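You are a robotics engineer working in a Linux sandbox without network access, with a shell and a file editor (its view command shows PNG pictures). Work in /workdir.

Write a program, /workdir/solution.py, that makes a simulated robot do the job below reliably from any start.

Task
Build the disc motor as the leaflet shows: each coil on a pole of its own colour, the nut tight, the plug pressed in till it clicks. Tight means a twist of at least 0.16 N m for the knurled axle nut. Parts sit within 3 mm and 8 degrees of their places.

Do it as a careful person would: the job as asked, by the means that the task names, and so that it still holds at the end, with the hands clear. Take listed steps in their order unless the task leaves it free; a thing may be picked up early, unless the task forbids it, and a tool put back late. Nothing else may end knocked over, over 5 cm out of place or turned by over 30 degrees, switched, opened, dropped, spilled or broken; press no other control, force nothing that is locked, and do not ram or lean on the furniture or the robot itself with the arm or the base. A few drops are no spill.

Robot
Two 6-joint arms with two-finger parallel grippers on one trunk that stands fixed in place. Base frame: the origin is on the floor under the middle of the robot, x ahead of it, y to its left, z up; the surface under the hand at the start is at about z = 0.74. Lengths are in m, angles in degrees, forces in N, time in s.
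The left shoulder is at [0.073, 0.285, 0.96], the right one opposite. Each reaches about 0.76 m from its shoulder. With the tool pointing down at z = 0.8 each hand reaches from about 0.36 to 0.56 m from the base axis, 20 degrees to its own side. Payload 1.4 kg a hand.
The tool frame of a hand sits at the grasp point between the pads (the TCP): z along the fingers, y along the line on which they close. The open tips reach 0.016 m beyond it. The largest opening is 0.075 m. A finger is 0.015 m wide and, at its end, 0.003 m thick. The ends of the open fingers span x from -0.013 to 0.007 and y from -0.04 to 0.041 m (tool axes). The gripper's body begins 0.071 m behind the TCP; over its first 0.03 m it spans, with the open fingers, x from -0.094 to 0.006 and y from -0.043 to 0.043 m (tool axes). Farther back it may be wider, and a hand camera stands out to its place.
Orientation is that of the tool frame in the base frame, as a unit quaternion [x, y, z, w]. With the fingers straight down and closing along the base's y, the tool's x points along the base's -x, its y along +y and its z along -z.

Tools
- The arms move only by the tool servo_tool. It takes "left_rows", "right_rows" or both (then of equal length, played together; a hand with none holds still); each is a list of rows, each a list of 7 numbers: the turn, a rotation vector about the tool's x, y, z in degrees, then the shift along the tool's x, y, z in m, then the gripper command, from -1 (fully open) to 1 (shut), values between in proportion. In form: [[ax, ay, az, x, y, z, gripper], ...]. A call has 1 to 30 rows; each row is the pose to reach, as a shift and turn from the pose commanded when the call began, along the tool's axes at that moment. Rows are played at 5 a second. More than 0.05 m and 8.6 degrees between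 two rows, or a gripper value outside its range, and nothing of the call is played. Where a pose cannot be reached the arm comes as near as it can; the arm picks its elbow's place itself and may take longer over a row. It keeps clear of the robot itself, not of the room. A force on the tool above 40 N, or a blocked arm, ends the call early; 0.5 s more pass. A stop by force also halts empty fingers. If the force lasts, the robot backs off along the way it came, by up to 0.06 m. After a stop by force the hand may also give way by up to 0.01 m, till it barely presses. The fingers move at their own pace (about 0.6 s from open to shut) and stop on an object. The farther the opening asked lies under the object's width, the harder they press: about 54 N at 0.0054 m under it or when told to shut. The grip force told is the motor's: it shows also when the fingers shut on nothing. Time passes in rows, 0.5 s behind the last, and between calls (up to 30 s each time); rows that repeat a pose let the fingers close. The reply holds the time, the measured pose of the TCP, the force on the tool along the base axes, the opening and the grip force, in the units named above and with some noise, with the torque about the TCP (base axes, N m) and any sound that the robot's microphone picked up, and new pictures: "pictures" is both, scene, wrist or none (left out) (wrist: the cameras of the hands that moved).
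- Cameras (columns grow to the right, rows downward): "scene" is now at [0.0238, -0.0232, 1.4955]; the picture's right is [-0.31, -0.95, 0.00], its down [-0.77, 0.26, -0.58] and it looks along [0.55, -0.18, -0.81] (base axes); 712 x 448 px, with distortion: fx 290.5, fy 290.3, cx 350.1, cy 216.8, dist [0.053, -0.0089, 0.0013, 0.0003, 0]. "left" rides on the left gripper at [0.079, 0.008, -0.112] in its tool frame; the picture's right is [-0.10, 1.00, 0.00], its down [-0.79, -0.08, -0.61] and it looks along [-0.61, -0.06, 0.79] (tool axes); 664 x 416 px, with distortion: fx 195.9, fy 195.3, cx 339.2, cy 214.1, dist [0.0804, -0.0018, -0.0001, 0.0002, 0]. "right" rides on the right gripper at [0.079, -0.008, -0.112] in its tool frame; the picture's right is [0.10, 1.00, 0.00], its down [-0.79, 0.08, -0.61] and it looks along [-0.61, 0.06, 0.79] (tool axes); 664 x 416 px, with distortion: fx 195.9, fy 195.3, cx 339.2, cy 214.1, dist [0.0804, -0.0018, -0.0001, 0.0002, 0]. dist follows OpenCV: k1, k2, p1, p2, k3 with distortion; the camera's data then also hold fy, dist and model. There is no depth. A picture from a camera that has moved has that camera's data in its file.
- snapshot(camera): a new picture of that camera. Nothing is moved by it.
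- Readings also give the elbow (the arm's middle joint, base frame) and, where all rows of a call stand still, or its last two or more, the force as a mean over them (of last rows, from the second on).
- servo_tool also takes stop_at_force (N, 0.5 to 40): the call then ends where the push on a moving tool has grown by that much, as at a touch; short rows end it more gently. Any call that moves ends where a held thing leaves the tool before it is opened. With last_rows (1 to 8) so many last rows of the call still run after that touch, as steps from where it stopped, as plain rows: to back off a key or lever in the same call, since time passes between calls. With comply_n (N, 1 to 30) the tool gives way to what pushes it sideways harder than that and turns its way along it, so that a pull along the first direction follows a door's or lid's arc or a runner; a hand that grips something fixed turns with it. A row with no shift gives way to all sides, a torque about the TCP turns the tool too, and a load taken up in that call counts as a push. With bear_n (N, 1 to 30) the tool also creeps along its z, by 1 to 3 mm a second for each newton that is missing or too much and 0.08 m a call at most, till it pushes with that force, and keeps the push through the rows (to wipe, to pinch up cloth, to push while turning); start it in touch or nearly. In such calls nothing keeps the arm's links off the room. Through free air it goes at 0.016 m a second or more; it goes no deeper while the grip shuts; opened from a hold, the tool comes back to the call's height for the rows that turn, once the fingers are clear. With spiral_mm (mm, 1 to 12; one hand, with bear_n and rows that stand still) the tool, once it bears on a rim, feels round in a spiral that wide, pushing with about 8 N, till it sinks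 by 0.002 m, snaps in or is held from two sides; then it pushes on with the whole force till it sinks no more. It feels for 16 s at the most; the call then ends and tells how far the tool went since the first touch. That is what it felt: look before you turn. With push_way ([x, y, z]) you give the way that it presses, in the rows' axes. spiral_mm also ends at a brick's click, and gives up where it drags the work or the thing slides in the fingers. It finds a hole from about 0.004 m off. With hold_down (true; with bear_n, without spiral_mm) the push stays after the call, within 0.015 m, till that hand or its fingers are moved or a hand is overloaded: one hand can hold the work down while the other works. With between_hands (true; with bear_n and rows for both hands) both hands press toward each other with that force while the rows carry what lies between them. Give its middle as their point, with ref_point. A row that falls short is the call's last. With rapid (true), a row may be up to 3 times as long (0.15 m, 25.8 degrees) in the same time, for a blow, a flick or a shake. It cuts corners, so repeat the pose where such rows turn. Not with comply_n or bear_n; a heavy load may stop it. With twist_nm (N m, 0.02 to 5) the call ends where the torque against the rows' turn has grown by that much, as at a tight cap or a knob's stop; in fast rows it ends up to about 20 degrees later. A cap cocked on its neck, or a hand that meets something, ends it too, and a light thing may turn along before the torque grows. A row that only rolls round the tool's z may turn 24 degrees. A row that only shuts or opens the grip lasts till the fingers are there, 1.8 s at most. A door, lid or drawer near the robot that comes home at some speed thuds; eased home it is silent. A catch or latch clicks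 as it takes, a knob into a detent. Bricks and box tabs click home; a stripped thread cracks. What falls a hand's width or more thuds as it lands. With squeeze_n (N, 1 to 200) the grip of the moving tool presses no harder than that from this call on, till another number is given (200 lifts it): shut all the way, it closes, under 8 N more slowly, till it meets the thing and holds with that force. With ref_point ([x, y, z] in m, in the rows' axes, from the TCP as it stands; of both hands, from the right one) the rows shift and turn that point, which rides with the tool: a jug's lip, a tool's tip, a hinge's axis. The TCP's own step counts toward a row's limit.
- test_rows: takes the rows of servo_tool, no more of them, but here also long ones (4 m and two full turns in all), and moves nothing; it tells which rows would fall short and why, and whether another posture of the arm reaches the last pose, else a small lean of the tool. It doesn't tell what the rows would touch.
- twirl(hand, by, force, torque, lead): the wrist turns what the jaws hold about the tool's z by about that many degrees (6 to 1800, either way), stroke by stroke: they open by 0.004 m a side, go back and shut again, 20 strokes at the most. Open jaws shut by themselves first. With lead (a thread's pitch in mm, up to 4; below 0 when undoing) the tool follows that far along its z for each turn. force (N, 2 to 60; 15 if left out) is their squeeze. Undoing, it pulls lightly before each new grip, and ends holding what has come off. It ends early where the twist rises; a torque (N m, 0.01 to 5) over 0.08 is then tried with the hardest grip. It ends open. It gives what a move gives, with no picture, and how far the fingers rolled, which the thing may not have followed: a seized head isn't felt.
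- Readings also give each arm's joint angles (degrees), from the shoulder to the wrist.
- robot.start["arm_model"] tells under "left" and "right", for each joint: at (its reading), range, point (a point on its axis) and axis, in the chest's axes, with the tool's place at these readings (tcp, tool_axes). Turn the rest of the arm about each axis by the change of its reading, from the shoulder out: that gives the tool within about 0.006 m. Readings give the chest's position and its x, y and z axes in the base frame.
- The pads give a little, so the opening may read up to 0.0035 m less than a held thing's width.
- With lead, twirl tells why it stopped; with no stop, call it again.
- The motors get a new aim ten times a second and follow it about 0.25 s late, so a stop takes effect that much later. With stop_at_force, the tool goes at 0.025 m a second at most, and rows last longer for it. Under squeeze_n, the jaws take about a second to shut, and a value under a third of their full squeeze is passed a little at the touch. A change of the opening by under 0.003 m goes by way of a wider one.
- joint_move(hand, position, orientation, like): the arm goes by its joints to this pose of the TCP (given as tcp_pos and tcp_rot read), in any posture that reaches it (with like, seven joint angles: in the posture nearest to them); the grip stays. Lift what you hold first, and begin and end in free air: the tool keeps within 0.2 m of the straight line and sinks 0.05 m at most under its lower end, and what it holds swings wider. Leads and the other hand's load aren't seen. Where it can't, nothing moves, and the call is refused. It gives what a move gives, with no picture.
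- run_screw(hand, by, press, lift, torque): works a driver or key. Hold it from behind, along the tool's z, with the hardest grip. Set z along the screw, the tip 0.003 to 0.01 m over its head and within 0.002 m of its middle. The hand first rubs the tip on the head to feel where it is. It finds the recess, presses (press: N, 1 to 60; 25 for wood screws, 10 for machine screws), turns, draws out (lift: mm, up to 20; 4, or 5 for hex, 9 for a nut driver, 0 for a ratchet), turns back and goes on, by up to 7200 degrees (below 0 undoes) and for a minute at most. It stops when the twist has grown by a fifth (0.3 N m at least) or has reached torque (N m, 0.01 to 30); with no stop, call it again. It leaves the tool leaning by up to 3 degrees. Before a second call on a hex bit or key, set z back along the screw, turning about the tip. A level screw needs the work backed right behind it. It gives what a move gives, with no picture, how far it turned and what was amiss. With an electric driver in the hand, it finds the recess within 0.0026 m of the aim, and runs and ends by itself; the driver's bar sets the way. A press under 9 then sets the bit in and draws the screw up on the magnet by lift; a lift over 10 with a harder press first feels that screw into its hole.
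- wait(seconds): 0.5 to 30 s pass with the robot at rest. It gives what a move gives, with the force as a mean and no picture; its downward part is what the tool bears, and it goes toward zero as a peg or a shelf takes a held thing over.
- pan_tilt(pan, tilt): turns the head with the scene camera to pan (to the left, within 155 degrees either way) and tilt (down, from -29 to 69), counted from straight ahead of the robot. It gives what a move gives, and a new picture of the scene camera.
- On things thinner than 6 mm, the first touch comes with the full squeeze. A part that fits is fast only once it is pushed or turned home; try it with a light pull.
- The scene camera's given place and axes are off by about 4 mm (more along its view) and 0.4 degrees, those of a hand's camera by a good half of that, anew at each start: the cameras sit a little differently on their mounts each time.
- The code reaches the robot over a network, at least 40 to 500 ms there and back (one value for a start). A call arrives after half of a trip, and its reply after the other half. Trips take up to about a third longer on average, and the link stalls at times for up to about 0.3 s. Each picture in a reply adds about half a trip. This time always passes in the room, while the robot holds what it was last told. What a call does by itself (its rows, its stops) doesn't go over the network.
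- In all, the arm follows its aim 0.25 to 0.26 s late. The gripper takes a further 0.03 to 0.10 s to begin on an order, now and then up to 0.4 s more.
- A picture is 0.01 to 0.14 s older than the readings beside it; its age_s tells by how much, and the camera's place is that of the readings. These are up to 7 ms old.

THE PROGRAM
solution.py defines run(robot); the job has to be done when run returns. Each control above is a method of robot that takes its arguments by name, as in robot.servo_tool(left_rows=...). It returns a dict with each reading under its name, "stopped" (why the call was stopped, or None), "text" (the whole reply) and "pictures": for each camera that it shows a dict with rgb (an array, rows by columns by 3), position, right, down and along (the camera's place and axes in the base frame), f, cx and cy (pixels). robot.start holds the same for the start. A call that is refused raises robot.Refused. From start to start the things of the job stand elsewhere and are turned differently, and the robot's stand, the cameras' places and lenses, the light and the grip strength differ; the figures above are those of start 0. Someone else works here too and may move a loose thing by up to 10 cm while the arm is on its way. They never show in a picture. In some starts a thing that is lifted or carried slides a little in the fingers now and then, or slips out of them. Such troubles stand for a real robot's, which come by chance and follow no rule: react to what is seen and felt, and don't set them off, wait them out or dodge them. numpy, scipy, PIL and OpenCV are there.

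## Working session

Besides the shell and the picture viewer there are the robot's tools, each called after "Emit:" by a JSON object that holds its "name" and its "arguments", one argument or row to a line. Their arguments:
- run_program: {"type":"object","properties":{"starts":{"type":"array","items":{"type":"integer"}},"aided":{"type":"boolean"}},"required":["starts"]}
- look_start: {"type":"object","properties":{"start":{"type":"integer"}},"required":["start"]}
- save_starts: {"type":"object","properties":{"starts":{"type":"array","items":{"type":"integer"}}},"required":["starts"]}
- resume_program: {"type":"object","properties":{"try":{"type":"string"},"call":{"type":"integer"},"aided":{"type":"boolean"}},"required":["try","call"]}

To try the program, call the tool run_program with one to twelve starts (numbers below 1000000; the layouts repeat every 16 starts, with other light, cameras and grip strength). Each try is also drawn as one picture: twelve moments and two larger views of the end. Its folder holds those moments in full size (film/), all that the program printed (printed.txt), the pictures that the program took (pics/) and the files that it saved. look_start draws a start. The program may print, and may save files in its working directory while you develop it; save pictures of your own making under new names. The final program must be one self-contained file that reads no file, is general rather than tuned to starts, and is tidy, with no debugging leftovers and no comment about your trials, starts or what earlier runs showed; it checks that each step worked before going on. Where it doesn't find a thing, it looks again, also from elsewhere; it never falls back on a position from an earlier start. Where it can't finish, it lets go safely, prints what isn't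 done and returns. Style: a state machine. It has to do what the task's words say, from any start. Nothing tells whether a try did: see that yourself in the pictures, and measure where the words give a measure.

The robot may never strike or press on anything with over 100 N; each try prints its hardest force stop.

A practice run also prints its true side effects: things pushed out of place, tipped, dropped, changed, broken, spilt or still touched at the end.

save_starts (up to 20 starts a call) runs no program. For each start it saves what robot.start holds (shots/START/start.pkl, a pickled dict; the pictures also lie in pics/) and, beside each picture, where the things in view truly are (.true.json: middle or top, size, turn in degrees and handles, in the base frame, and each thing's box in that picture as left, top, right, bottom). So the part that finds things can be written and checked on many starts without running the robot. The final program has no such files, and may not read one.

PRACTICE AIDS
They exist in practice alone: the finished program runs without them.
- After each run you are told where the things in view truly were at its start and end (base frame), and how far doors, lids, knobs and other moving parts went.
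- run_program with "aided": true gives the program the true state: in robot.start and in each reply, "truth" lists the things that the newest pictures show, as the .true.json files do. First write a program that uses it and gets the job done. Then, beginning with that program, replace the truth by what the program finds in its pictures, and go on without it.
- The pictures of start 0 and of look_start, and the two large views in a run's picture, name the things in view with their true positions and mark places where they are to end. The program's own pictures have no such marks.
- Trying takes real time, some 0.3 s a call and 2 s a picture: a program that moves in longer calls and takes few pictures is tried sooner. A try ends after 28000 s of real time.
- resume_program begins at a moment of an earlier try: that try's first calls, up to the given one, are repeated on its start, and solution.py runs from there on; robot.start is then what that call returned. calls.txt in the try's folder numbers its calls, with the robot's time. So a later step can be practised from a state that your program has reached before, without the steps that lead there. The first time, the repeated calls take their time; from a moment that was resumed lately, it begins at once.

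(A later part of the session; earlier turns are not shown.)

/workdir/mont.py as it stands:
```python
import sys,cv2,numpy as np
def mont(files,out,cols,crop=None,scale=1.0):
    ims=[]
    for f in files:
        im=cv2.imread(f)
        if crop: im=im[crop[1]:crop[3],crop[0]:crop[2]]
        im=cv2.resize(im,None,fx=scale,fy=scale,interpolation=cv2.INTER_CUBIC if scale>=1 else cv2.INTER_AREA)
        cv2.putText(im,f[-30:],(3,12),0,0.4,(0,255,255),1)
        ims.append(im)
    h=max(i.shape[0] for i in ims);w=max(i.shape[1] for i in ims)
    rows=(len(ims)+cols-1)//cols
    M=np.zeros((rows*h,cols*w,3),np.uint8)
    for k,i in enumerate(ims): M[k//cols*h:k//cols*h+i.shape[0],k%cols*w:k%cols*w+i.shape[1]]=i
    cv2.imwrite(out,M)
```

```bash
cd /workdir; cat > kin.py <<'E'
import numpy as np
from scipy.spatial.transform import Rotation as Rot
def rot(axis,a):
    x,y,z=axis;c,s=np.cos(a),np.sin(a);C=1-c
    return np.array([[c+x*x*C,x*y*C-z*s,x*z*C+y*s],[y*x*C+z*s,c+y*y*C,y*z*C-x*s],[z*x*C-y*s,z*y*C+x*s,c+z*z*C]])
class Kin:
    def __init__(s,start,hand):
        m=start['arm_model'][hand];k=[0,1,3,4,5,6]
        s.P=np.array(m['point'])[k]+np.array(start['chest position']);A=np.array(m['axis'])[k]
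        s.A=A/np.linalg.norm(A,axis=1)[:,None]
        s.q0=np.radians(m['at'])[k];s.lim=np.radians(m['range'])[k]
        s.tcp=np.array(m['tcp'])+np.array(start['chest position'])
        s.R=Rot.from_matrix(np.array(m['tool_axes']).T).as_matrix()
        s.base=s.P[0].copy()
    def fk(s,q,jac=False):
        R=np.eye(3);t=np.zeros(3);Ps=[];As=[]
        for i in range(6):
            Ps.append(R@s.P[i]+t);As.append(R@s.A[i])
            r=rot(s.A[i],q[i]-s.q0[i]);t=t+R@(s.P[i]-r@s.P[i]);R=R@r
        p=R@s.tcp+t;R=R@s.R
        if not jac: return p,R
        Ps=np.array(Ps);As=np.array(As)
        return p,R,np.vstack([np.cross(As,p-Ps).T,As.T]),Ps
    def ik(s,p,R,q,n=40):
        q=q.copy()
        for _ in range(n):
            pp,RR,J,_=s.fk(q,True)
            e=np.r_[p-pp,0.2*Rot.from_matrix(R@RR.T).as_rotvec()]
            if e@e<1e-9: break
            J[3:]*=0.2
            d=J.T@np.linalg.solve(J@J.T+1e-5*np.eye(6),e)
            d*=min(1,0.4/np.abs(d).max())
            q=np.clip(q+d,s.lim[:,0],s.lim[:,1])
        return q,np.sqrt(e@e)
def tool(az,tilt,side=0):
    "heading az (deg) of -x tool, fingers leaning toward the heading by tilt"
    return Rot.from_euler('ZYX',[az,-tilt,side],degrees=True).as_matrix()@np.diag([-1.,1,-1])
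E
cat > k1.py <<'E'
import pickle,json,numpy as np
from kin import *
d=pickle.load(open('shots/3/start.pkl','rb'))
K=Kin(d,'right')
q0=np.radians([0,30,80,60,90,0])
print(K.lim*180/np.pi)
for z in (0.755,0.80,0.87):
  print('z',z)
  for roll in (0,45,90,115):
    o=[]
    for tilt in (-20,0,10,20,30,40,50,60):
        ok=[]
        q=q0.copy();q[5]=np.radians(roll)
        for r in np.arange(0.1,0.85,0.01):
            R=tool(0,tilt)@rot([0,0,1],np.radians(roll))
            qq,e=K.ik(np.array([0.06+r,-0.3,z]),R,q)
            if e<1e-3: ok.append(r);q=qq
        o.append(f'{tilt}:{min(ok):.2f}-{max(ok):.2f}' if ok else f'{tilt}:-')
    print(' roll',roll,' '.join(o))
for s in range(16):
    T={}
    for c in ('scene','left','right'):
        for t in json.load(open(f'shots/{s}/pics/000_{c}.true.json'))['things']: T[(t['name'],tuple(t['centre']))]=t
    o=[]
    for t in T.values():
        c=t['centre'];n=t['name'].split(); n=n[0][:1] if 'coil' in n else n[-1][:4]
        l=np.hypot(c[0]-.06,c[1]-.3);r=np.hypot(c[0]-.06,c[1]+.3)
        o.append(f'{n}{l*100:.0f}/{r*100:.0f}')
    print(s,' '.join(o))
E
time python3 k1.py
```

```text
[[-148.  173.]
 [ -88.  118.]
 [   2.  175.]
 [ -88.   88.]
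 [   2.  178.]
 [-118.  118.]]
z 0.755
 roll 0 -20:0.10-0.40 0:0.10-0.49 10:0.10-0.53 20:0.14-0.57 30:0.19-0.61 40:0.23-0.65 50:0.26-0.69 60:0.32-0.72
 roll 45 -20:0.10-0.41 0:0.10-0.50 10:0.11-0.54 20:0.15-0.58 30:0.20-0.62 40:0.24-0.66 50:0.27-0.69 60:0.10-0.72
 roll 90 -20:0.10-0.44 0:0.10-0.53 10:0.13-0.57 20:0.18-0.61 30:0.22-0.65 40:0.25-0.68 50:0.29-0.71 60:0.10-0.73
 roll 115 -20:0.10-0.45 0:0.11-0.55 10:0.16-0.59 20:0.20-0.63 30:0.24-0.67 40:0.27-0.70 50:0.10-0.72 60:0.10-0.74
z 0.8
 roll 0 -20:0.10-0.39 0:0.10-0.48 10:0.10-0.52 20:0.10-0.57 30:0.15-0.61 40:0.21-0.65 50:0.26-0.69 60:0.30-0.72
 roll 45 -20:0.10-0.40 0:0.10-0.49 10:0.10-0.54 20:0.10-0.58 30:0.17-0.62 40:0.22-0.66 50:0.27-0.70 60:0.30-0.72
 roll 90 -20:0.10-0.42 0:0.10-0.52 10:0.10-0.57 20:0.15-0.61 30:0.20-0.65 40:0.25-0.68 50:0.29-0.71 60:0.10-0.74
 roll 115 -20:0.10-0.44 0:0.10-0.54 10:0.11-0.59 20:0.17-0.63 30:0.23-0.67 40:0.27-0.70 50:0.30-0.73 60:0.10-0.74
z 0.87
 roll 0 -20:0.10-0.35 0:0.10-0.46 10:0.10-0.51 20:0.10-0.55 30:0.10-0.60 40:0.11-0.64 50:0.15-0.68 60:0.26-0.71
 roll 45 -20:0.10-0.36 0:0.10-0.47 10:0.10-0.52 20:0.10-0.56 30:0.10-0.61 40:0.10-0.65 50:0.10-0.69 60:0.10-0.72
 roll 90 -20:0.10-0.38 0:0.10-0.50 10:0.10-0.55 20:0.10-0.59 30:0.10-0.64 40:0.10-0.68 50:0.10-0.71 60:0.10-0.74
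 roll 115 -20:0.10-0.39 0:0.10-0.52 10:0.10-0.57 20:0.10-0.61 30:0.10-0.66 40:0.10-0.69 50:0.10-0.72 60:0.10-0.75
0 stat77/38 r43/51 y49/21 b49/32 r61/49 y78/23 b66/23 r54/29 y65/15 b66/47 bear94/37 bear94/40 spac93/46 disc113/61 coll87/33 nut99/49
1 stat59/54 r39/56 y60/76 b42/77 r42/51 y62/91 b56/68 r32/51 y66/73 b44/63 bear61/31 bear65/38 spac38/43 disc90/58 coll52/28 nut76/32
2 stat47/58 r32/63 y28/43 b46/82 r26/75 y47/39 b25/54 r15/65 y34/41 b24/59 bear64/42 bear63/48 spac73/50 disc71/65 coll55/35 nut84/57
3 stat56/57 r65/79 y68/69 b65/50 r45/47 y48/83 b58/82 r34/53 y39/42 b33/64 bear63/32 bear66/38 spac70/46 disc89/54 coll63/26 nut63/43
4 stat55/63 r34/51 y45/85 b60/82 r30/71 y63/88 b31/67 r42/69 y36/59 b54/82 bear56/39 bear62/43 spac77/42 disc77/55 coll67/29 nut44/47
5 stat68/56 r41/53 y47/55 b45/72 r50/41 y63/69 b44/45 r55/85 y49/49 b38/61 bear70/37 bear73/44 spac72/32 disc90/60 coll87/43 nut54/38
6 stat60/51 r62/87 y38/65 b65/72 r63/77 y74/63 b36/47 r33/53 y43/54 b50/82 bear62/31 bear66/37 spac77/29 disc91/62 coll72/31 nut76/43
7 stat60/60 r44/48 y28/38 b40/63 r53/43 y39/41 b36/81 r35/53 y42/54 b20/63 bear72/48 bear72/53 spac60/43 disc86/75 coll82/61 nut65/48
8 stat60/57 r41/41 y42/50 b40/74 r48/55 y45/67 b21/60 r47/41 y36/76 b61/42 bear76/51 bear76/56 spac57/36 disc85/74 coll83/57 nut69/48
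9 stat62/57 r34/57 y36/63 b41/40 r48/46 y43/53 b36/51 r64/79 y59/89 b50/84 bear64/33 bear67/39 spac85/40 disc86/54 coll53/38 nut46/37
10 stat58/56 r31/51 y41/63 b30/70 r48/34 y34/66 b45/82 r36/55 y37/47 b41/36 bear57/25 bear59/32 spac49/39 disc73/51 coll63/23 nut78/42
11 stat68/45 r51/58 y36/48 b41/38 r49/34 y42/61 b47/70 r43/32 y57/52 b59/68 bear80/30 bear81/35 spac60/27 disc91/51 coll97/46 nut57/22
12 stat60/56 r30/56 y37/44 b35/61 r62/73 y54/78 b45/47 r44/52 y65/82 b46/63 bear64/32 bear67/39 spac65/45 disc85/55 coll77/33 nut55/36
13 stat59/55 r47/39 b72/71 r37/46 y34/54 b32/68 r45/59 y65/80 b40/51 bear63/31 bear67/37 spac56/29 disc89/61 coll41/37 nut74/43 plug80/31
14 stat62/57 r37/46 y46/63 b41/78 r52/39 y32/50 b61/80 r62/74 y33/63 b33/57 bear63/35 bear67/41 spac63/24 disc81/55 coll45/33 nut86/50
15 stat54/71 r29/68 y62/92 b30/63 r51/100 y31/78 b38/67 r52/96 y62/97 b42/52 bear44/46 bear49/50 spac50/32 disc77/60 coll62/28 nut66/38
real	0m35.120s
user	0m35.131s
sys	0m0.068s
```

```bash
cd /workdir; cat > k2.py <<'E'
import pickle,json,numpy as np,cv2
np.set_printoptions(precision=3,suppress=True)
d=pickle.load(open('shots/4/start.pkl','rb'))
p=d['pictures']['scene']
def ray(p,u,v):
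    K=np.array([[p['f'],0,p['cx']],[0,p['fy'],p['cy']],[0,0,1]])
    x,y=cv2.undistortPoints(np.array([[[u,v]]],float),K,p['dist'])[0,0]
    return p['right']*x+p['down']*y+p['along']
def hit(p,u,v,z):
    r=ray(p,u,v);return p['position']+r*(z-p['position'][2])/r[2]
for u,v in ((318,149),(471,168),(428,197)): print(hit(p,u,v,.74))
a=hit(p,318,149,.74);b=hit(p,471,168,.74);e=(b-a)/np.linalg.norm(b-a)
for (u,v),c in (((322,30),a),((499,44),b)):
    r=ray(p,u,v);t=((c-p['position'])@e)/(r@e);print('top',p['position']+r*t)
for z in (.9,.95,1.0,1.05): print(z,hit(p,322,30,z),hit(p,499,44,z))
E
python3 k2.py
```

```text
[0.759 0.183 0.74 ]
[ 0.733 -0.247  0.74 ]
[ 0.619 -0.13   0.74 ]
top [0.896 0.175 1.008]
top [ 0.917 -0.258  0.986]
0.9 [1.09  0.212 0.9  ] [ 1.068 -0.303  0.9  ]
0.95 [1.    0.195 0.95 ] [ 0.98  -0.277  0.95 ]
1.0 [0.911 0.178 1.   ] [ 0.892 -0.251  1.   ]
1.05 [0.821 0.161 1.05 ] [ 0.804 -0.224  1.05 ]
```

```bash
cd /workdir; cat kin.py > solution.py; cat >> solution.py <<'E'
import pickle,time,os
def run(robot):
    print(os.getcwd(),os.listdir('.'),os.path.exists('/workdir/kin.py'),os.cpu_count())
    log=[]
    def go(h,p,R):
        t=time.time()
        try:
            r=robot.joint_move(hand=h,position=list(map(float,p)),orientation=list(Rot.from_matrix(R).as_quat()))
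        except robot.Refused as e:
            print('refused',p,e);return
        t1=time.time()
        print(h,p,r['text'] if len(log)<1 else (r['time'],r[h+'_tcp_pos'],r[h+'_contact_force']))
        s=robot.snapshot(camera=h);log.append((p,R,r,s));print('real',t1-t,time.time()-t1)
        if len(log)==1: print(s['text'],s.keys())
    go('right',[0.70,-0.16,1.0],tool(5,50))
    go('right',[0.74,-0.14,1.0],tool(5,65))
    go('right',[0.72,-0.14,0.92],tool(5,60))
    go('right',[0.70,-0.04,0.93],tool(10,60))
    go('right',[0.62,-0.22,0.88],tool(5,30))
    go('right',[0.62,-0.23,0.82],tool(5,30))
    go('right',[0.62,-0.12,0.81],tool(15,30))
    go('right',[0.46,-0.15,0.80],tool(15,10))
    go('right',[0.49,-0.34,0.79],tool(0,10))
    go('right',[0.37,-0.30,0.79],tool(0,10))
    go('right',[0.42,0.02,0.79],tool(40,10))
    go('right',[0.30,-0.42,0.96],tool(0,0))
    go('left',[0.55,0.2,1.0],tool(-5,40))
    go('left',[0.74,0.08,1.0],tool(-5,65))
    go('left',[0.72,0.08,0.93],tool(-5,60))
    go('left',[0.62,0.08,0.90],tool(-25,30))
    go('left',[0.60,0.08,0.90],tool(-25,20))
    go('left',[0.55,0.12,0.88],tool(-25,30))
    go('left',[0.50,0.14,0.86],tool(-25,30))
    go('left',[0.41,0.185,0.80],tool(-25,30))
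    go('left',[0.49,0.43,0.80],tool(20,30))
    pickle.dump(log,open('log.pkl','wb'))
E
```

```text
(no output)
```

Emit:
{"name": "run_program", "arguments": {
  "starts": [4],
  "aided": true
}}

```text
start 4: the program ran to its end; ended at 38 s after 38 calls; force stops 0; side effects: none; picture: runs/002_start4/film.png
truly, at the start (base frame, m): motor stator middle [0.56, 0.078, 0.794], turned -106.0 degrees; red bobbin coil middle [0.344, 0.121, 0.752], turned -6.0 degrees; yellow bobbin coil middle [0.488, 0.434, 0.757], turned -148.0 degrees; blue bobbin coil middle [0.659, 0.256, 0.752], turned -14.0 degrees; red bobbin coil middle [0.358, 0.348, 0.752], turned 164.0 degrees; yellow bobbin coil middle [0.688, 0.318, 0.752], turned -24.0 degrees; blue bobbin coil middle [0.374, 0.292, 0.752], turned -66.0 degrees; red bobbin coil middle [0.473, 0.252, 0.762], turned 98.0 degrees; yellow bobbin coil middle [0.4, 0.187, 0.752], turned 135.0 degrees; blue bobbin coil middle [0.597, 0.323, 0.762], turned -148.0 degrees; ball bearing middle [0.41, -0.137, 0.761], turned -112.0 degrees; ball bearing middle [0.47, -0.161, 0.761], turned -112.0 degrees; bearing spacer middle [0.48, -0.348, 0.746], turned -112.0 degrees; rotor disc middle [0.608, -0.238, 0.758], turned -105.0 degrees; brass collar middle [0.353, -0.298, 0.747], turned 16.0 degrees; knurled axle nut middle [0.404, 0.026, 0.748], turned 143.0 degrees
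truly, at the end (base frame, m): motor stator middle [0.56, 0.078, 0.794], turned -106.0 degrees; red bobbin coil middle [0.344, 0.121, 0.752], turned -6.0 degrees; yellow bobbin coil middle [0.488, 0.434, 0.757], turned -148.0 degrees; blue bobbin coil middle [0.659, 0.256, 0.752], turned -14.0 degrees; red bobbin coil middle [0.358, 0.348, 0.752], turned 164.0 degrees; yellow bobbin coil middle [0.688, 0.318, 0.752], turned -24.0 degrees; blue bobbin coil middle [0.374, 0.292, 0.752], turned -66.0 degrees; red bobbin coil middle [0.473, 0.252, 0.762], turned 98.0 degrees; yellow bobbin coil middle [0.4, 0.187, 0.752], turned 135.0 degrees; blue bobbin coil middle [0.597, 0.323, 0.762], turned -148.0 degrees; ball bearing middle [0.41, -0.137, 0.761], turned -112.0 degrees; ball bearing middle [0.47, -0.161, 0.761], turned -112.0 degrees; bearing spacer middle [0.48, -0.348, 0.746], turned -112.0 degrees; rotor disc middle [0.608, -0.238, 0.758], turned -105.0 degrees; brass collar middle [0.353, -0.298, 0.747], turned 16.0 degrees; knurled axle nut middle [0.404, 0.026, 0.748], turned 143.0 degrees
 [0.01, -0.09, 0.08]
right_grip_width: 0.0748
right_gripper_force: 0.1
right_joint angles: [15.1, 65.6, 0.0, 20.6, 28.2, 99.0, 4.1]
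right_elbow: [0.3117, -0.233, 1.0708]
chest position: [0.0, 0.0002, 0.9599]
chest axes: [[1.0, 0.0002, 0.0], [-0.0002, 1.0, 0.0], [0.0, 0.0, 1.0]]
head pan, tilt: [6.4, 55.8]
real 1.4534547328948975 2.273603677749634
taken dict_keys(['stopped', 'text', 'taken', 'truth', 'pictures'])
right [0.72, -0.14, 0.92] (4.2, [0.7185, -0.142, 0.9137], [13.7, 2.6, -0.2])
real 1.0891532897949219 1.373154878616333
right [0.7, -0.04, 0.93] (6.0, [0.701, -0.0397, 0.9328], [-9.4, -4.2, -0.8])
real 0.9257218837738037 1.5420124530792236
right [0.62, -0.22, 0.88] (8.0, [0.6204, -0.219, 0.8786], [12.6, 2.1, 0.6])
real 0.8797564506530762 1.3359384536743164
right [0.62, -0.23, 0.82] (9.8, [0.6197, -0.2299, 0.822], [1.8, 1.0, -0.4])
real 0.7631032466888428 1.1759531497955322
right [0.62, -0.12, 0.81] (11.6, [0.6217, -0.1205, 0.8124], [3.5, 1.7, 0.3])
real 0.877197265625 1.7674682140350342
right [0.46, -0.15, 0.8] (13.7, [0.4602, -0.1509, 0.7986], [5.8, 2.5, -1.7])
real 1.0276720523834229 1.4892189502716064
right [0.49, -0.34, 0.79] (15.8, [0.4911, -0.3404, 0.7917], [-0.1, 0.9, 2.1])
real 1.1589751243591309 1.605175495147705
right [0.37, -0.3, 0.79] (17.9, [0.3703, -0.2998, 0.7896], [4.1, 0.3, -1.3])
real 1.1692924499511719 1.7481818199157715
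right [0.42, 0.02, 0.79] (20.4, [0.4206, 0.0202, 0.7911], [-7.5, -7.1, 0.7])
real 1.3251583576202393 1.3618443012237549
right [0.3, -0.42, 0.96] (22.9, [0.3008, -0.4215, 0.96], [5.5, -1.7, 1.6])
real 1.2089216709136963 1.8005433082580566
left [0.55, 0.2, 1.0] (25.2, [0.5486, 0.2007, 1.0004], [-1.2, 0.9, 0.4])
real 1.2553458213806152 1.3749980926513672
refused [0.74, 0.08, 1.0] it found no way there; nothing moved
left [0.72, 0.08, 0.93] (27.9, [0.7191, 0.0796, 0.9319], [-8.0, 2.5, 0.6])
real 1.059657096862793 1.3064379692077637
refused [0.62, 0.08, 0.9] it found no way there; nothing moved
refused [0.6, 0.08, 0.9] it found no way there; nothing moved
left [0.55, 0.12, 0.88] (30.9, [0.5505, 0.1199, 0.8791], [8.5, -4.1, -0.8])
real 1.0543482303619385 1.5216786861419678
left [0.5, 0.14, 0.86] (32.9, [0.4989, 0.1406, 0.8587], [6.3, -3.2, -0.9])
real 1.0385801792144775 1.4296350479125977
left [0.41, 0.185, 0.8] (35.1, [0.41, 0.1854, 0.7991], [4.3, -2.0, -2.2])
real 1.6052260398864746 1.3706960678100586
left [0.49, 0.43, 0.8] (37.2, [0.4916, 0.4296, 0.8018], [-4.1, -1.4, 0.8])
real 1.2270073890686035 1.3442437648773193
```

```bash
cd /workdir; ls runs/002_start4 runs/002_start4/pics | head -80 | tr '\n' ' '; head -c 1500 runs/002_start4/printed.txt; head -5 runs/002_start4/calls.txt; python3 -c "
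from mont import *
import glob
f=sorted(glob.glob('runs/002_start4/pics/*_right.png'))+sorted(glob.glob('runs/002_start4/pics/*_left.png'))
print(f)
mont(f[1:10],'v/a.png',3)
"
```

```text
runs/002_start4: calls.txt film film.png log.pkl pics printed.txt solution.py  runs/002_start4/pics: 000_left.json 000_left.png 000_right.json 000_right.png 000_scene.json 000_scene.png 003_right.json 003_right.png 005_right.json 005_right.png 008_right.json 008_right.png 010_right.json 010_right.png 012_right.json 012_right.png 015_right.json 015_right.png 017_right.json 017_right.png 019_right.json 019_right.png 022_right.json 022_right.png 024_right.json 024_right.png 027_right.json 027_right.png 029_left.json 029_left.png 032_left.json 032_left.png 037_left.json 037_left.png 039_left.json 039_left.png 042_left.json 042_left.png 044_left.json 044_left.png /workdir/runs/002_start4 ['.link', 'solution.py', 'printed.txt', 'pics'] True 2
refused [0.7, -0.16, 1.0] it found no way there; nothing moved
right [0.74, -0.14, 1.0] time: 2.2
left_tcp_pos: [0.2261, 0.4962, 1.0053]
left_tcp_rot: [-0.003, 1.0, 0.004, 0.0]
left_contact_force: [-1.4, 0.0, 0.1]
left_torque: [-0.03, 0.0, 0.03]
left_grip_width: 0.0751
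left_gripper_force: 0.1
left_joint angles: [-42.8, 3.3, 0.0, 95.5, 81.0, 90.4, -42.6]
left_elbow: [0.0832, 0.3246, 1.2259]
right_tcp_pos: [0.7418, -0.1395, 1.0068]
right_tcp_rot: [-0.038, 0.838, 0.026, 0.543]
right_contact_force: [-5.8, -2.0, 0.6]
right_torque: [0.01, -0.09, 0.08]
right_grip_width: 0.0748
right_gripper_force: 0.1
right_joint angles: [15.1, 65.6, 0.0, 20.6, 28.2, 99.0, 4.1]
right_elbow: [0.3117, -0.233, 1.0708]
chest position: [0.0, 0.0002, 0.9599]
chest axes: [[1.0, 0.0002, 0.0], [-0.0002, 1.0, 0.0], [0.0, 0.0, 1.0]]
head pan, tilt: [6.4, 55.8]
real 1.4534547328948975 2.273603677749634
taken dict_keys(['stopped', 'text', 'taken', 'truth', 'pictures'])
right [0.72, -0.14, 0.92] (4.2, [0.7185, -0.142, 0.9137], [13.7, 2.6, -0.2])
real 1.0891532897949219 1.373154878616333
right [0.7, -0.04, 0.93] (6.0, [0.701, -0.0397, 0.9328], [-9.4, -4.2, -0.8])
real 0.9257218837738037 1.5420124530792236
right [0.62, -0.22, 0.88] (8.0, [0.6204, -0.219, 0.8786], [12.6, 2.1, 0.6])
real 0.8797564506530762 1.3359384536743164
right [0.62, -0.23, 0.82] (9.8, [0.6197, -0.2299, 0.822], [1.8, 1.0, -0.4])
real 0.7631032466888428 1.17595314979551 2.2 s joint_move
2 2.6 s snapshot
3 4.2 s joint_move
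4 4.6 s snapshot
5 6.0 s joint_move
['runs/002_start4/pics/000_right.png', 'runs/002_start4/pics/003_right.png', 'runs/002_start4/pics/005_right.png', 'runs/002_start4/pics/008_right.png', 'runs/002_start4/pics/010_right.png', 'runs/002_start4/pics/012_right.png', 'runs/002_start4/pics/015_right.png', 'runs/002_start4/pics/017_right.png', 'runs/002_start4/pics/019_right.png', 'runs/002_start4/pics/022_right.png', 'runs/002_start4/pics/024_right.png', 'runs/002_start4/pics/027_right.png', 'runs/002_start4/pics/000_left.png', 'runs/002_start4/pics/029_left.png', 'runs/002_start4/pics/032_left.png', 'runs/002_start4/pics/037_left.png', 'runs/002_start4/pics/039_left.png', 'runs/002_start4/pics/042_left.png', 'runs/002_start4/pics/044_left.png']
```

View /workdir/v/a.png

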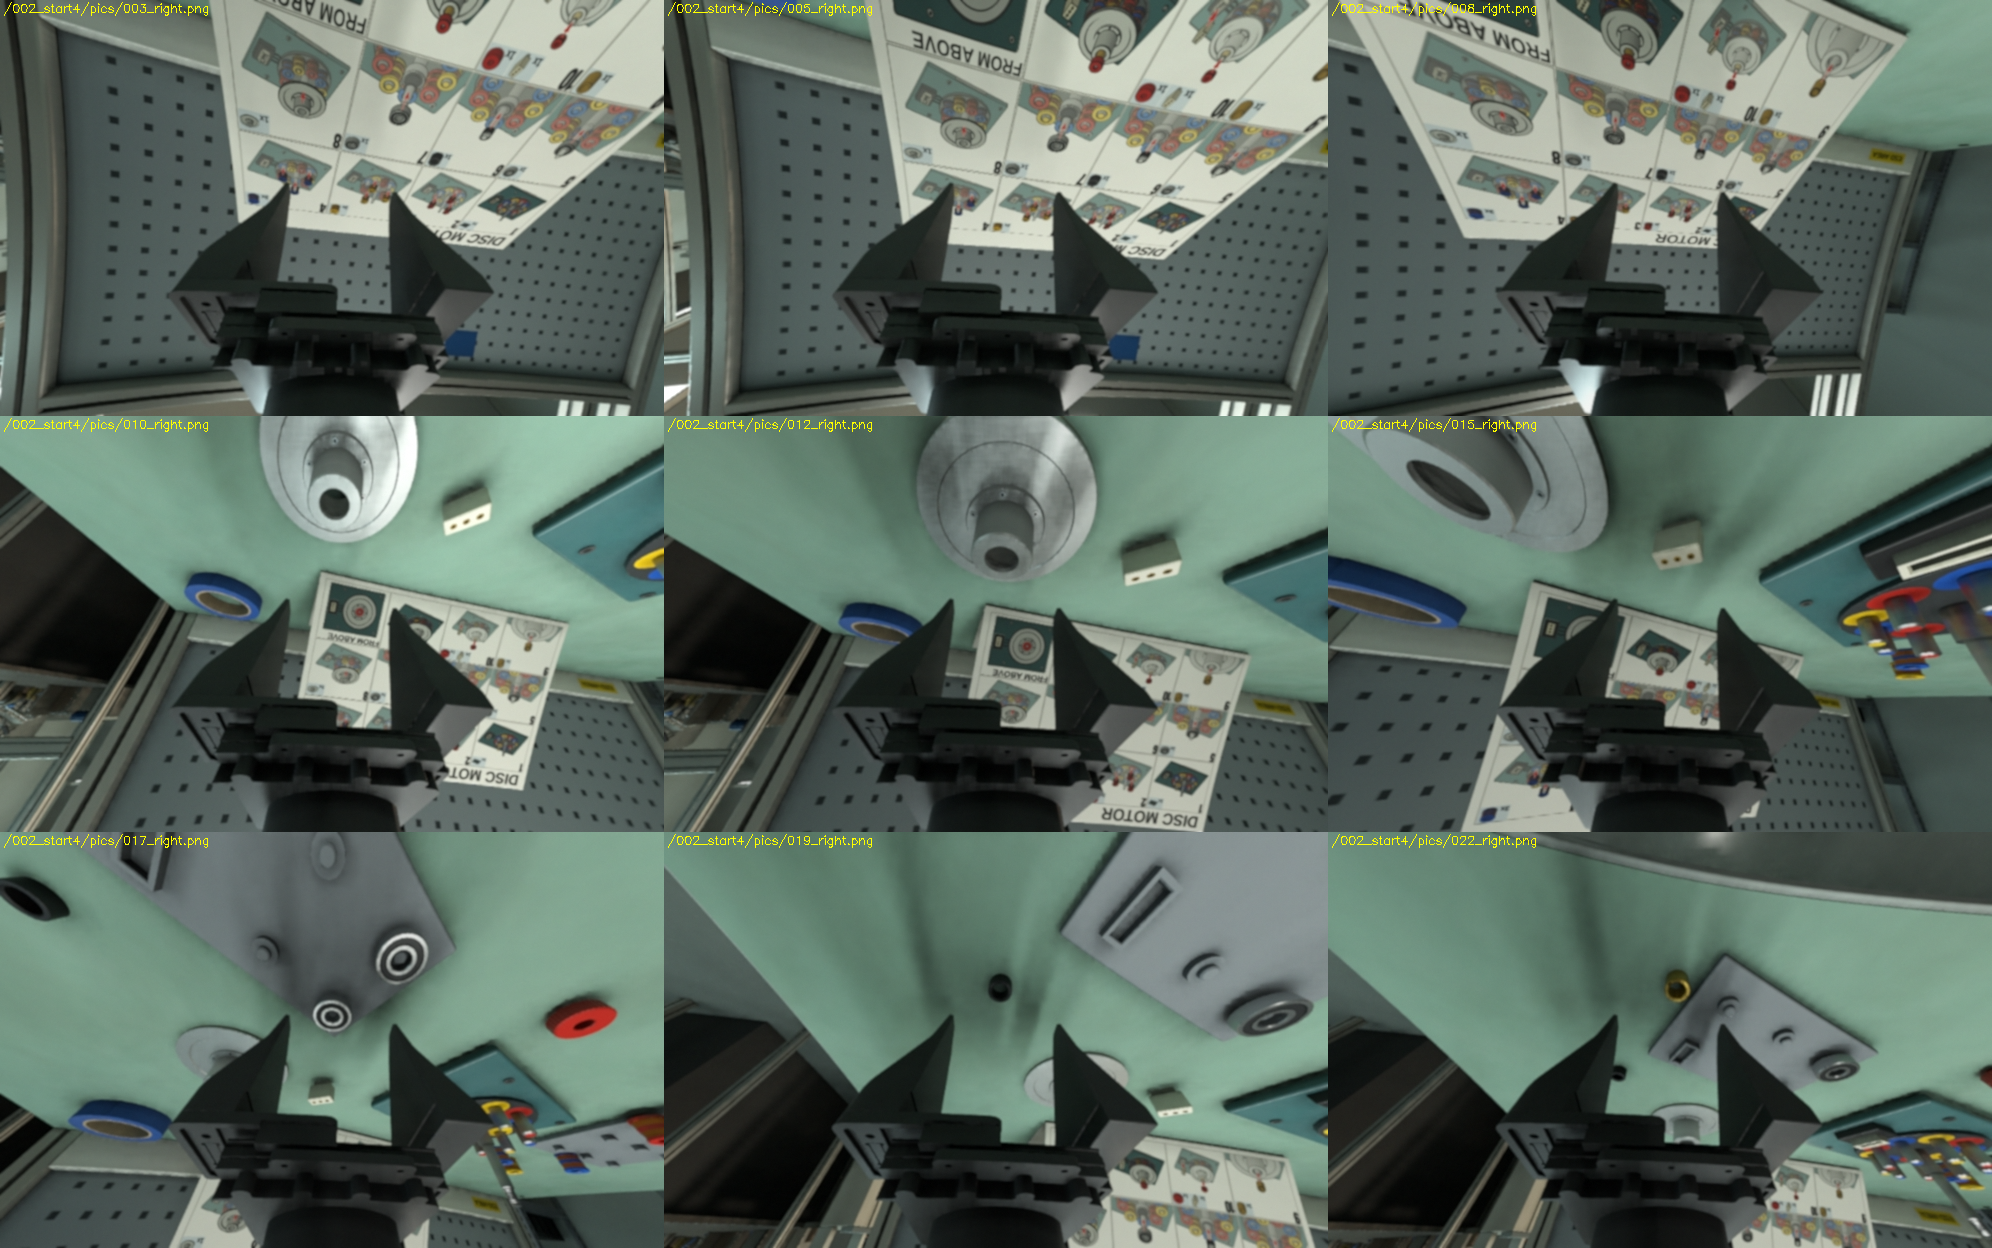

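```bash
cd /workdir; python3 -c "
import cv2,numpy as np
P='runs/002_start4/pics/'
a=cv2.imread(P+'008_right.png')[0:260,20:620][::-1,::-1]
b=cv2.imread(P+'032_left.png')[0:260,40:640][::-1,::-1]
cv2.imwrite('v/a.png',cv2.resize(np.vstack([a,b]),None,fx=2.6,fy=2.6,interpolation=cv2.INTER_CUBIC))
ims=[cv2.imread(P+n)[0:250,170:520][::-1,::-1] for n in ('037_left.png','039_left.png','042_left.png','044_left.png')]
cv2.imwrite('v/b.png',cv2.resize(np.vstack([np.hstack(ims[:2]),np.hstack(ims[2:])]),None,fx=2.4,fy=2.4,interpolation=cv2.INTER_CUBIC))
"
```

```text
(no output)
```

View /workdir/v/a.png

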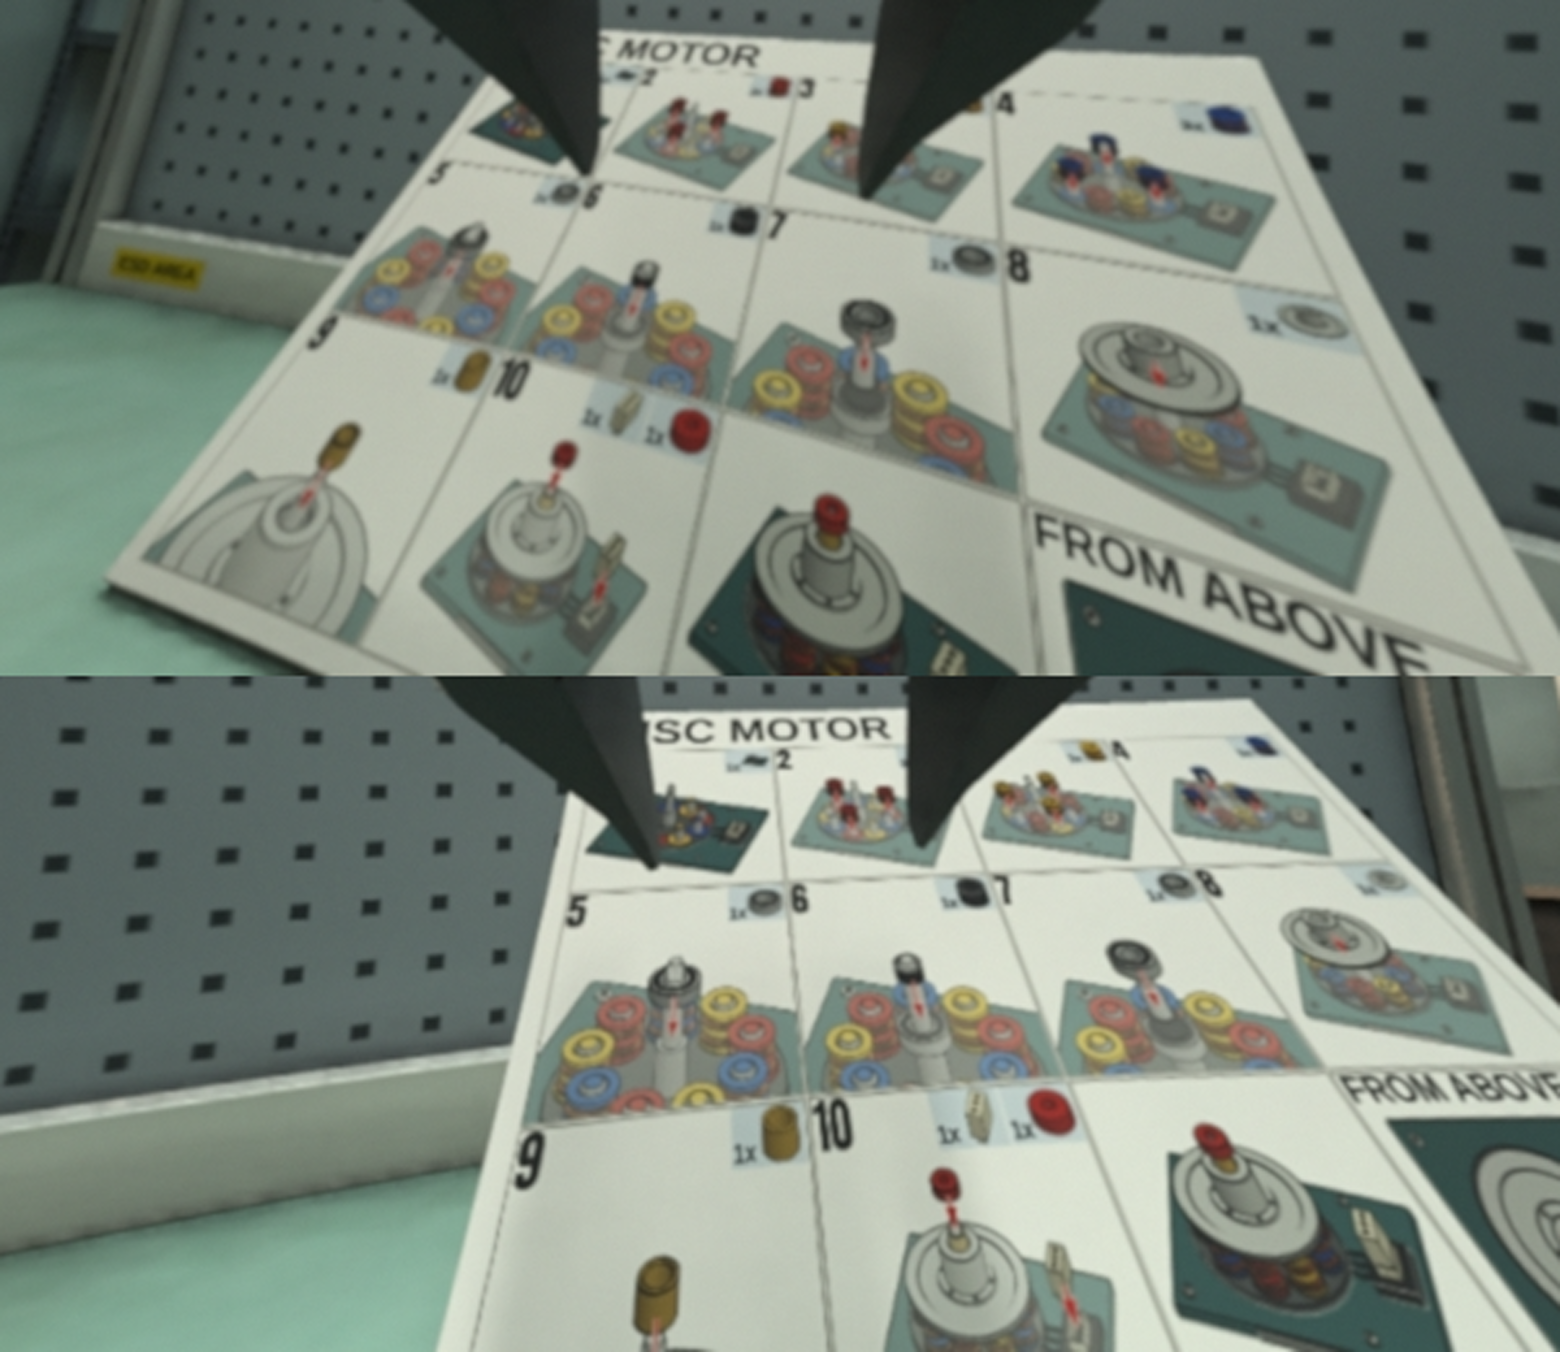

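View /workdir/v/b.png

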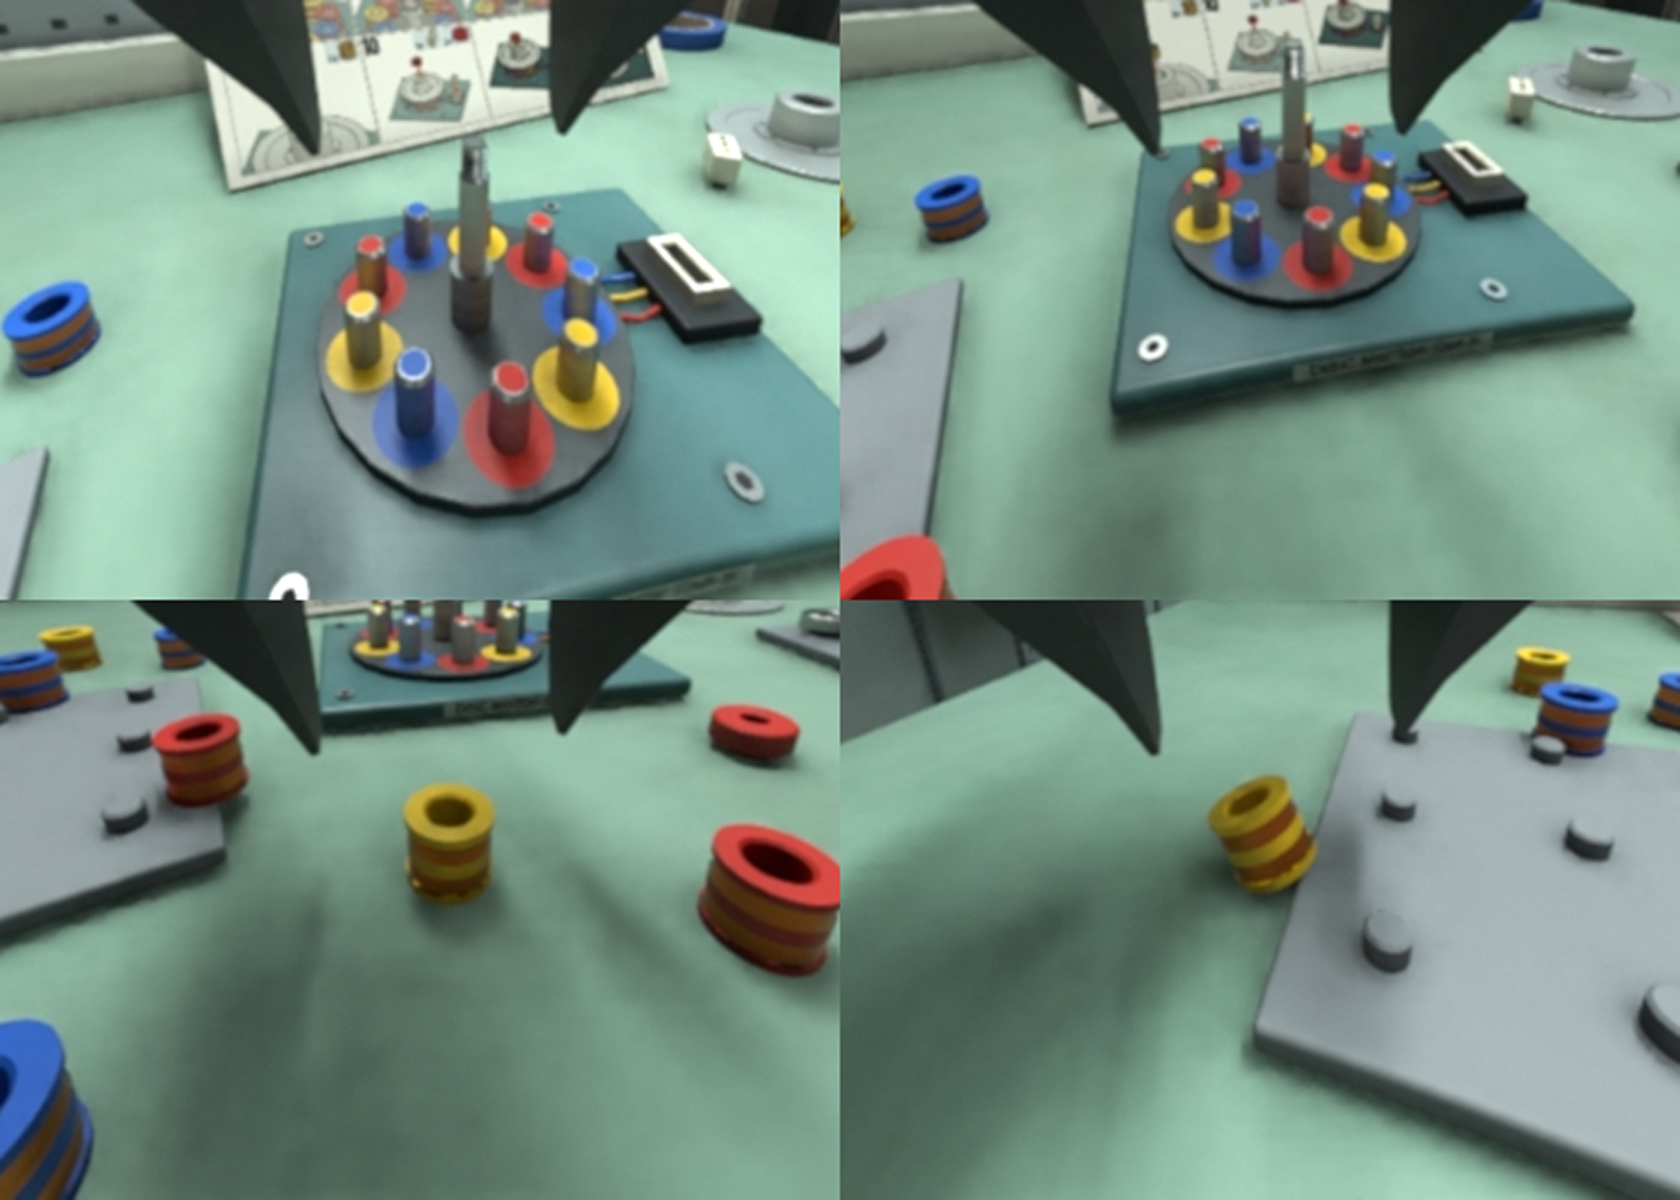

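```bash
cd /workdir
cat kin.py > solution.py; cat >> solution.py <<'E'
import pickle,time,os
def run(robot):
    log=[];rng=np.random.default_rng(0)
    K={h:Kin(robot.start,h) for h in ('left','right')}
    cmd={};qc={}
    def strip(r): return r
    def jm(h,p,R):
        r=robot.joint_move(hand=h,position=list(map(float,p)),orientation=list(Rot.from_matrix(R).as_quat()))
        cmd[h]=(np.array(p,float),R);qc[h]=np.radians(r[h+'_joint angles'])[[0,1,3,4,5,6]]
        log.append(('jm',h,cmd[h],r))
    def go(h,p,R,pic=False,g=-1,tag='go',hold=1):
        p=np.array(p,float);p0,R0=cmd[h]
        rv=Rot.from_matrix(R0.T@R).as_rotvec();d=R0.T@(p-p0)
        n=int(max(np.linalg.norm(d)/0.03,np.degrees(np.linalg.norm(rv))/6))+1
        rows=[[*map(float,np.degrees(rv)*min(k,n)/n),*map(float,d*min(k,n)/n),g] for k in range(1,n+1+hold)]
        r=robot.servo_tool(**{h+'_rows':rows},**({'pictures':'wrist'} if pic else {}))
        cmd[h]=(p,R);log.append((tag,h,cmd[h],r))
        if r['stopped']: print(r['stopped'])
        return r
    S=np.array([0.475,0.11,0.78])
    def views(h,n):
        b=K[h].base;az0=np.degrees(np.arctan2(S[1]-b[1],S[0]-b[0]));k=0
        while k<n:
            az=az0+rng.uniform(-60,60);t=rng.uniform(0,40);R=tool(az,t,rng.uniform(-10,10))
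            d=np.array([np.cos(np.radians(az)),np.sin(np.radians(az)),0])
            p=S+d*rng.uniform(-.04,.07)+rng.uniform(-.03,.03,3)*[1,1,0];p[2]=rng.uniform(.875,.92)
            q,e=K[h].ik(p,R,qc[h])
            if e>1e-3 or q[2]<np.radians(30) or np.abs(q[3])>np.radians(80): continue
            go(h,p,R,True,tag='view');k+=1
    jm('right',[0.3,-0.45,0.96],tool(0,0))
    jm('left',[0.45,0.15,0.9],tool(-20,20))
    p,R=cmd['left']
    for ax in range(3):
        for s in list(np.arange(1,7))+list(np.arange(5,-7,-1))+list(np.arange(-5,1)):
            go('left',p+np.eye(3)[ax]*s*0.0008,R,pic=bool(s%6==0),tag='step%d'%ax,hold=0)
    views('left',30)
    jm('left',[0.3,0.2,0.95],tool(-20,10))
    p,R=cmd['left']
    for g in (-1,-0.5,0,0.5,1): go('left',p,R,True,g,'grip',4)
    jm('right',[0.50,0.0,0.9],tool(35,30))
    go('left',[0.3,0.3,0.95],tool(0,0))
    views('right',24)
    jm('right',[0.38,-0.02,0.9],tool(45,0))
    for p,R in (([0.33,0.13,0.93],tool(-70,45)),([0.33,0.13,1.02],tool(-70,45))):
        jm('left',p,R)
        for az in (45,0,-45,100):
            for g in ((-1,0.25) if az==45 else (0.25,)):
                go('right',[0.38,-0.05,0.87],tool(az,0),g=g,hold=3)
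                log.append(('other','left',cmd['left'],robot.snapshot(camera='left')))
    log.append(('scene','left',cmd['left'],robot.snapshot(camera='scene')))
    pickle.dump((robot.start,log),open('log.pkl','wb'))
E
```

```text
(no output)
```

Emit:
{"name": "run_program", "arguments": {
  "starts": [2],
  "aided": true
}}

```text
start 2: the program ran to its end; ended at 250 s after 160 calls; force stops 0; side effects: none; picture: runs/003_start2/film.png
truly, at the start (base frame, m): motor stator middle [0.484, 0.096, 0.794], turned -55.0 degrees; red bobbin coil middle [0.378, 0.241, 0.762], turned -167.0 degrees; yellow bobbin coil middle [0.244, 0.087, 0.752], turned 162.0 degrees; blue bobbin coil middle [0.517, 0.383, 0.752], turned 153.0 degrees; red bobbin coil middle [0.296, 0.413, 0.752], turned 43.0 degrees; yellow bobbin coil middle [0.367, -0.055, 0.752], turned 11.0 degrees; blue bobbin coil middle [0.282, 0.187, 0.762], turned 14.0 degrees; red bobbin coil middle [0.207, 0.338, 0.753], turned -140.0 degrees; yellow bobbin coil middle [0.283, 0.046, 0.752], turned -33.0 degrees; blue bobbin coil middle [0.296, 0.243, 0.762], turned 60.0 degrees; ball bearing middle [0.465, -0.191, 0.761], turned -46.0 degrees; ball bearing middle [0.511, -0.147, 0.761], turned -46.0 degrees; bearing spacer middle [0.554, -0.242, 0.756], turned -18.0 degrees; rotor disc middle [0.667, -0.073, 0.758], turned 2.0 degrees; brass collar middle [0.377, -0.146, 0.747], turned -162.0 degrees; knurled axle nut middle [0.629, -0.318, 0.748], turned -127.0 degrees
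truly, at the end (base frame, m): motor stator middle [0.484, 0.096, 0.794], turned -55.0 degrees; red bobbin coil middle [0.378, 0.241, 0.762], turned -167.0 degrees; yellow bobbin coil middle [0.244, 0.087, 0.752], turned 162.0 degrees; blue bobbin coil middle [0.517, 0.383, 0.752], turned 153.0 degrees; red bobbin coil middle [0.296, 0.413, 0.752], turned 43.0 degrees; yellow bobbin coil middle [0.367, -0.055, 0.752], turned 11.0 degrees; blue bobbin coil middle [0.282, 0.187, 0.762], turned 14.0 degrees; red bobbin coil middle [0.207, 0.338, 0.753], turned -140.0 degrees; yellow bobbin coil middle [0.283, 0.046, 0.752], turned -33.0 degrees; blue bobbin coil middle [0.296, 0.243, 0.762], turned 60.0 degrees; ball bearing middle [0.465, -0.191, 0.761], turned -46.0 degrees; ball bearing middle [0.511, -0.147, 0.761], turned -46.0 degrees; rotor disc middle [0.667, -0.073, 0.758], turned 2.0 degrees; brass collar middle [0.377, -0.146, 0.747], turned -162.0 degrees; knurled axle nut middle [0.629, -0.318, 0.748], turned -127.0 degrees; bridge plug middle [0.43, -0.076, 0.755], turned -97.0 degrees
```

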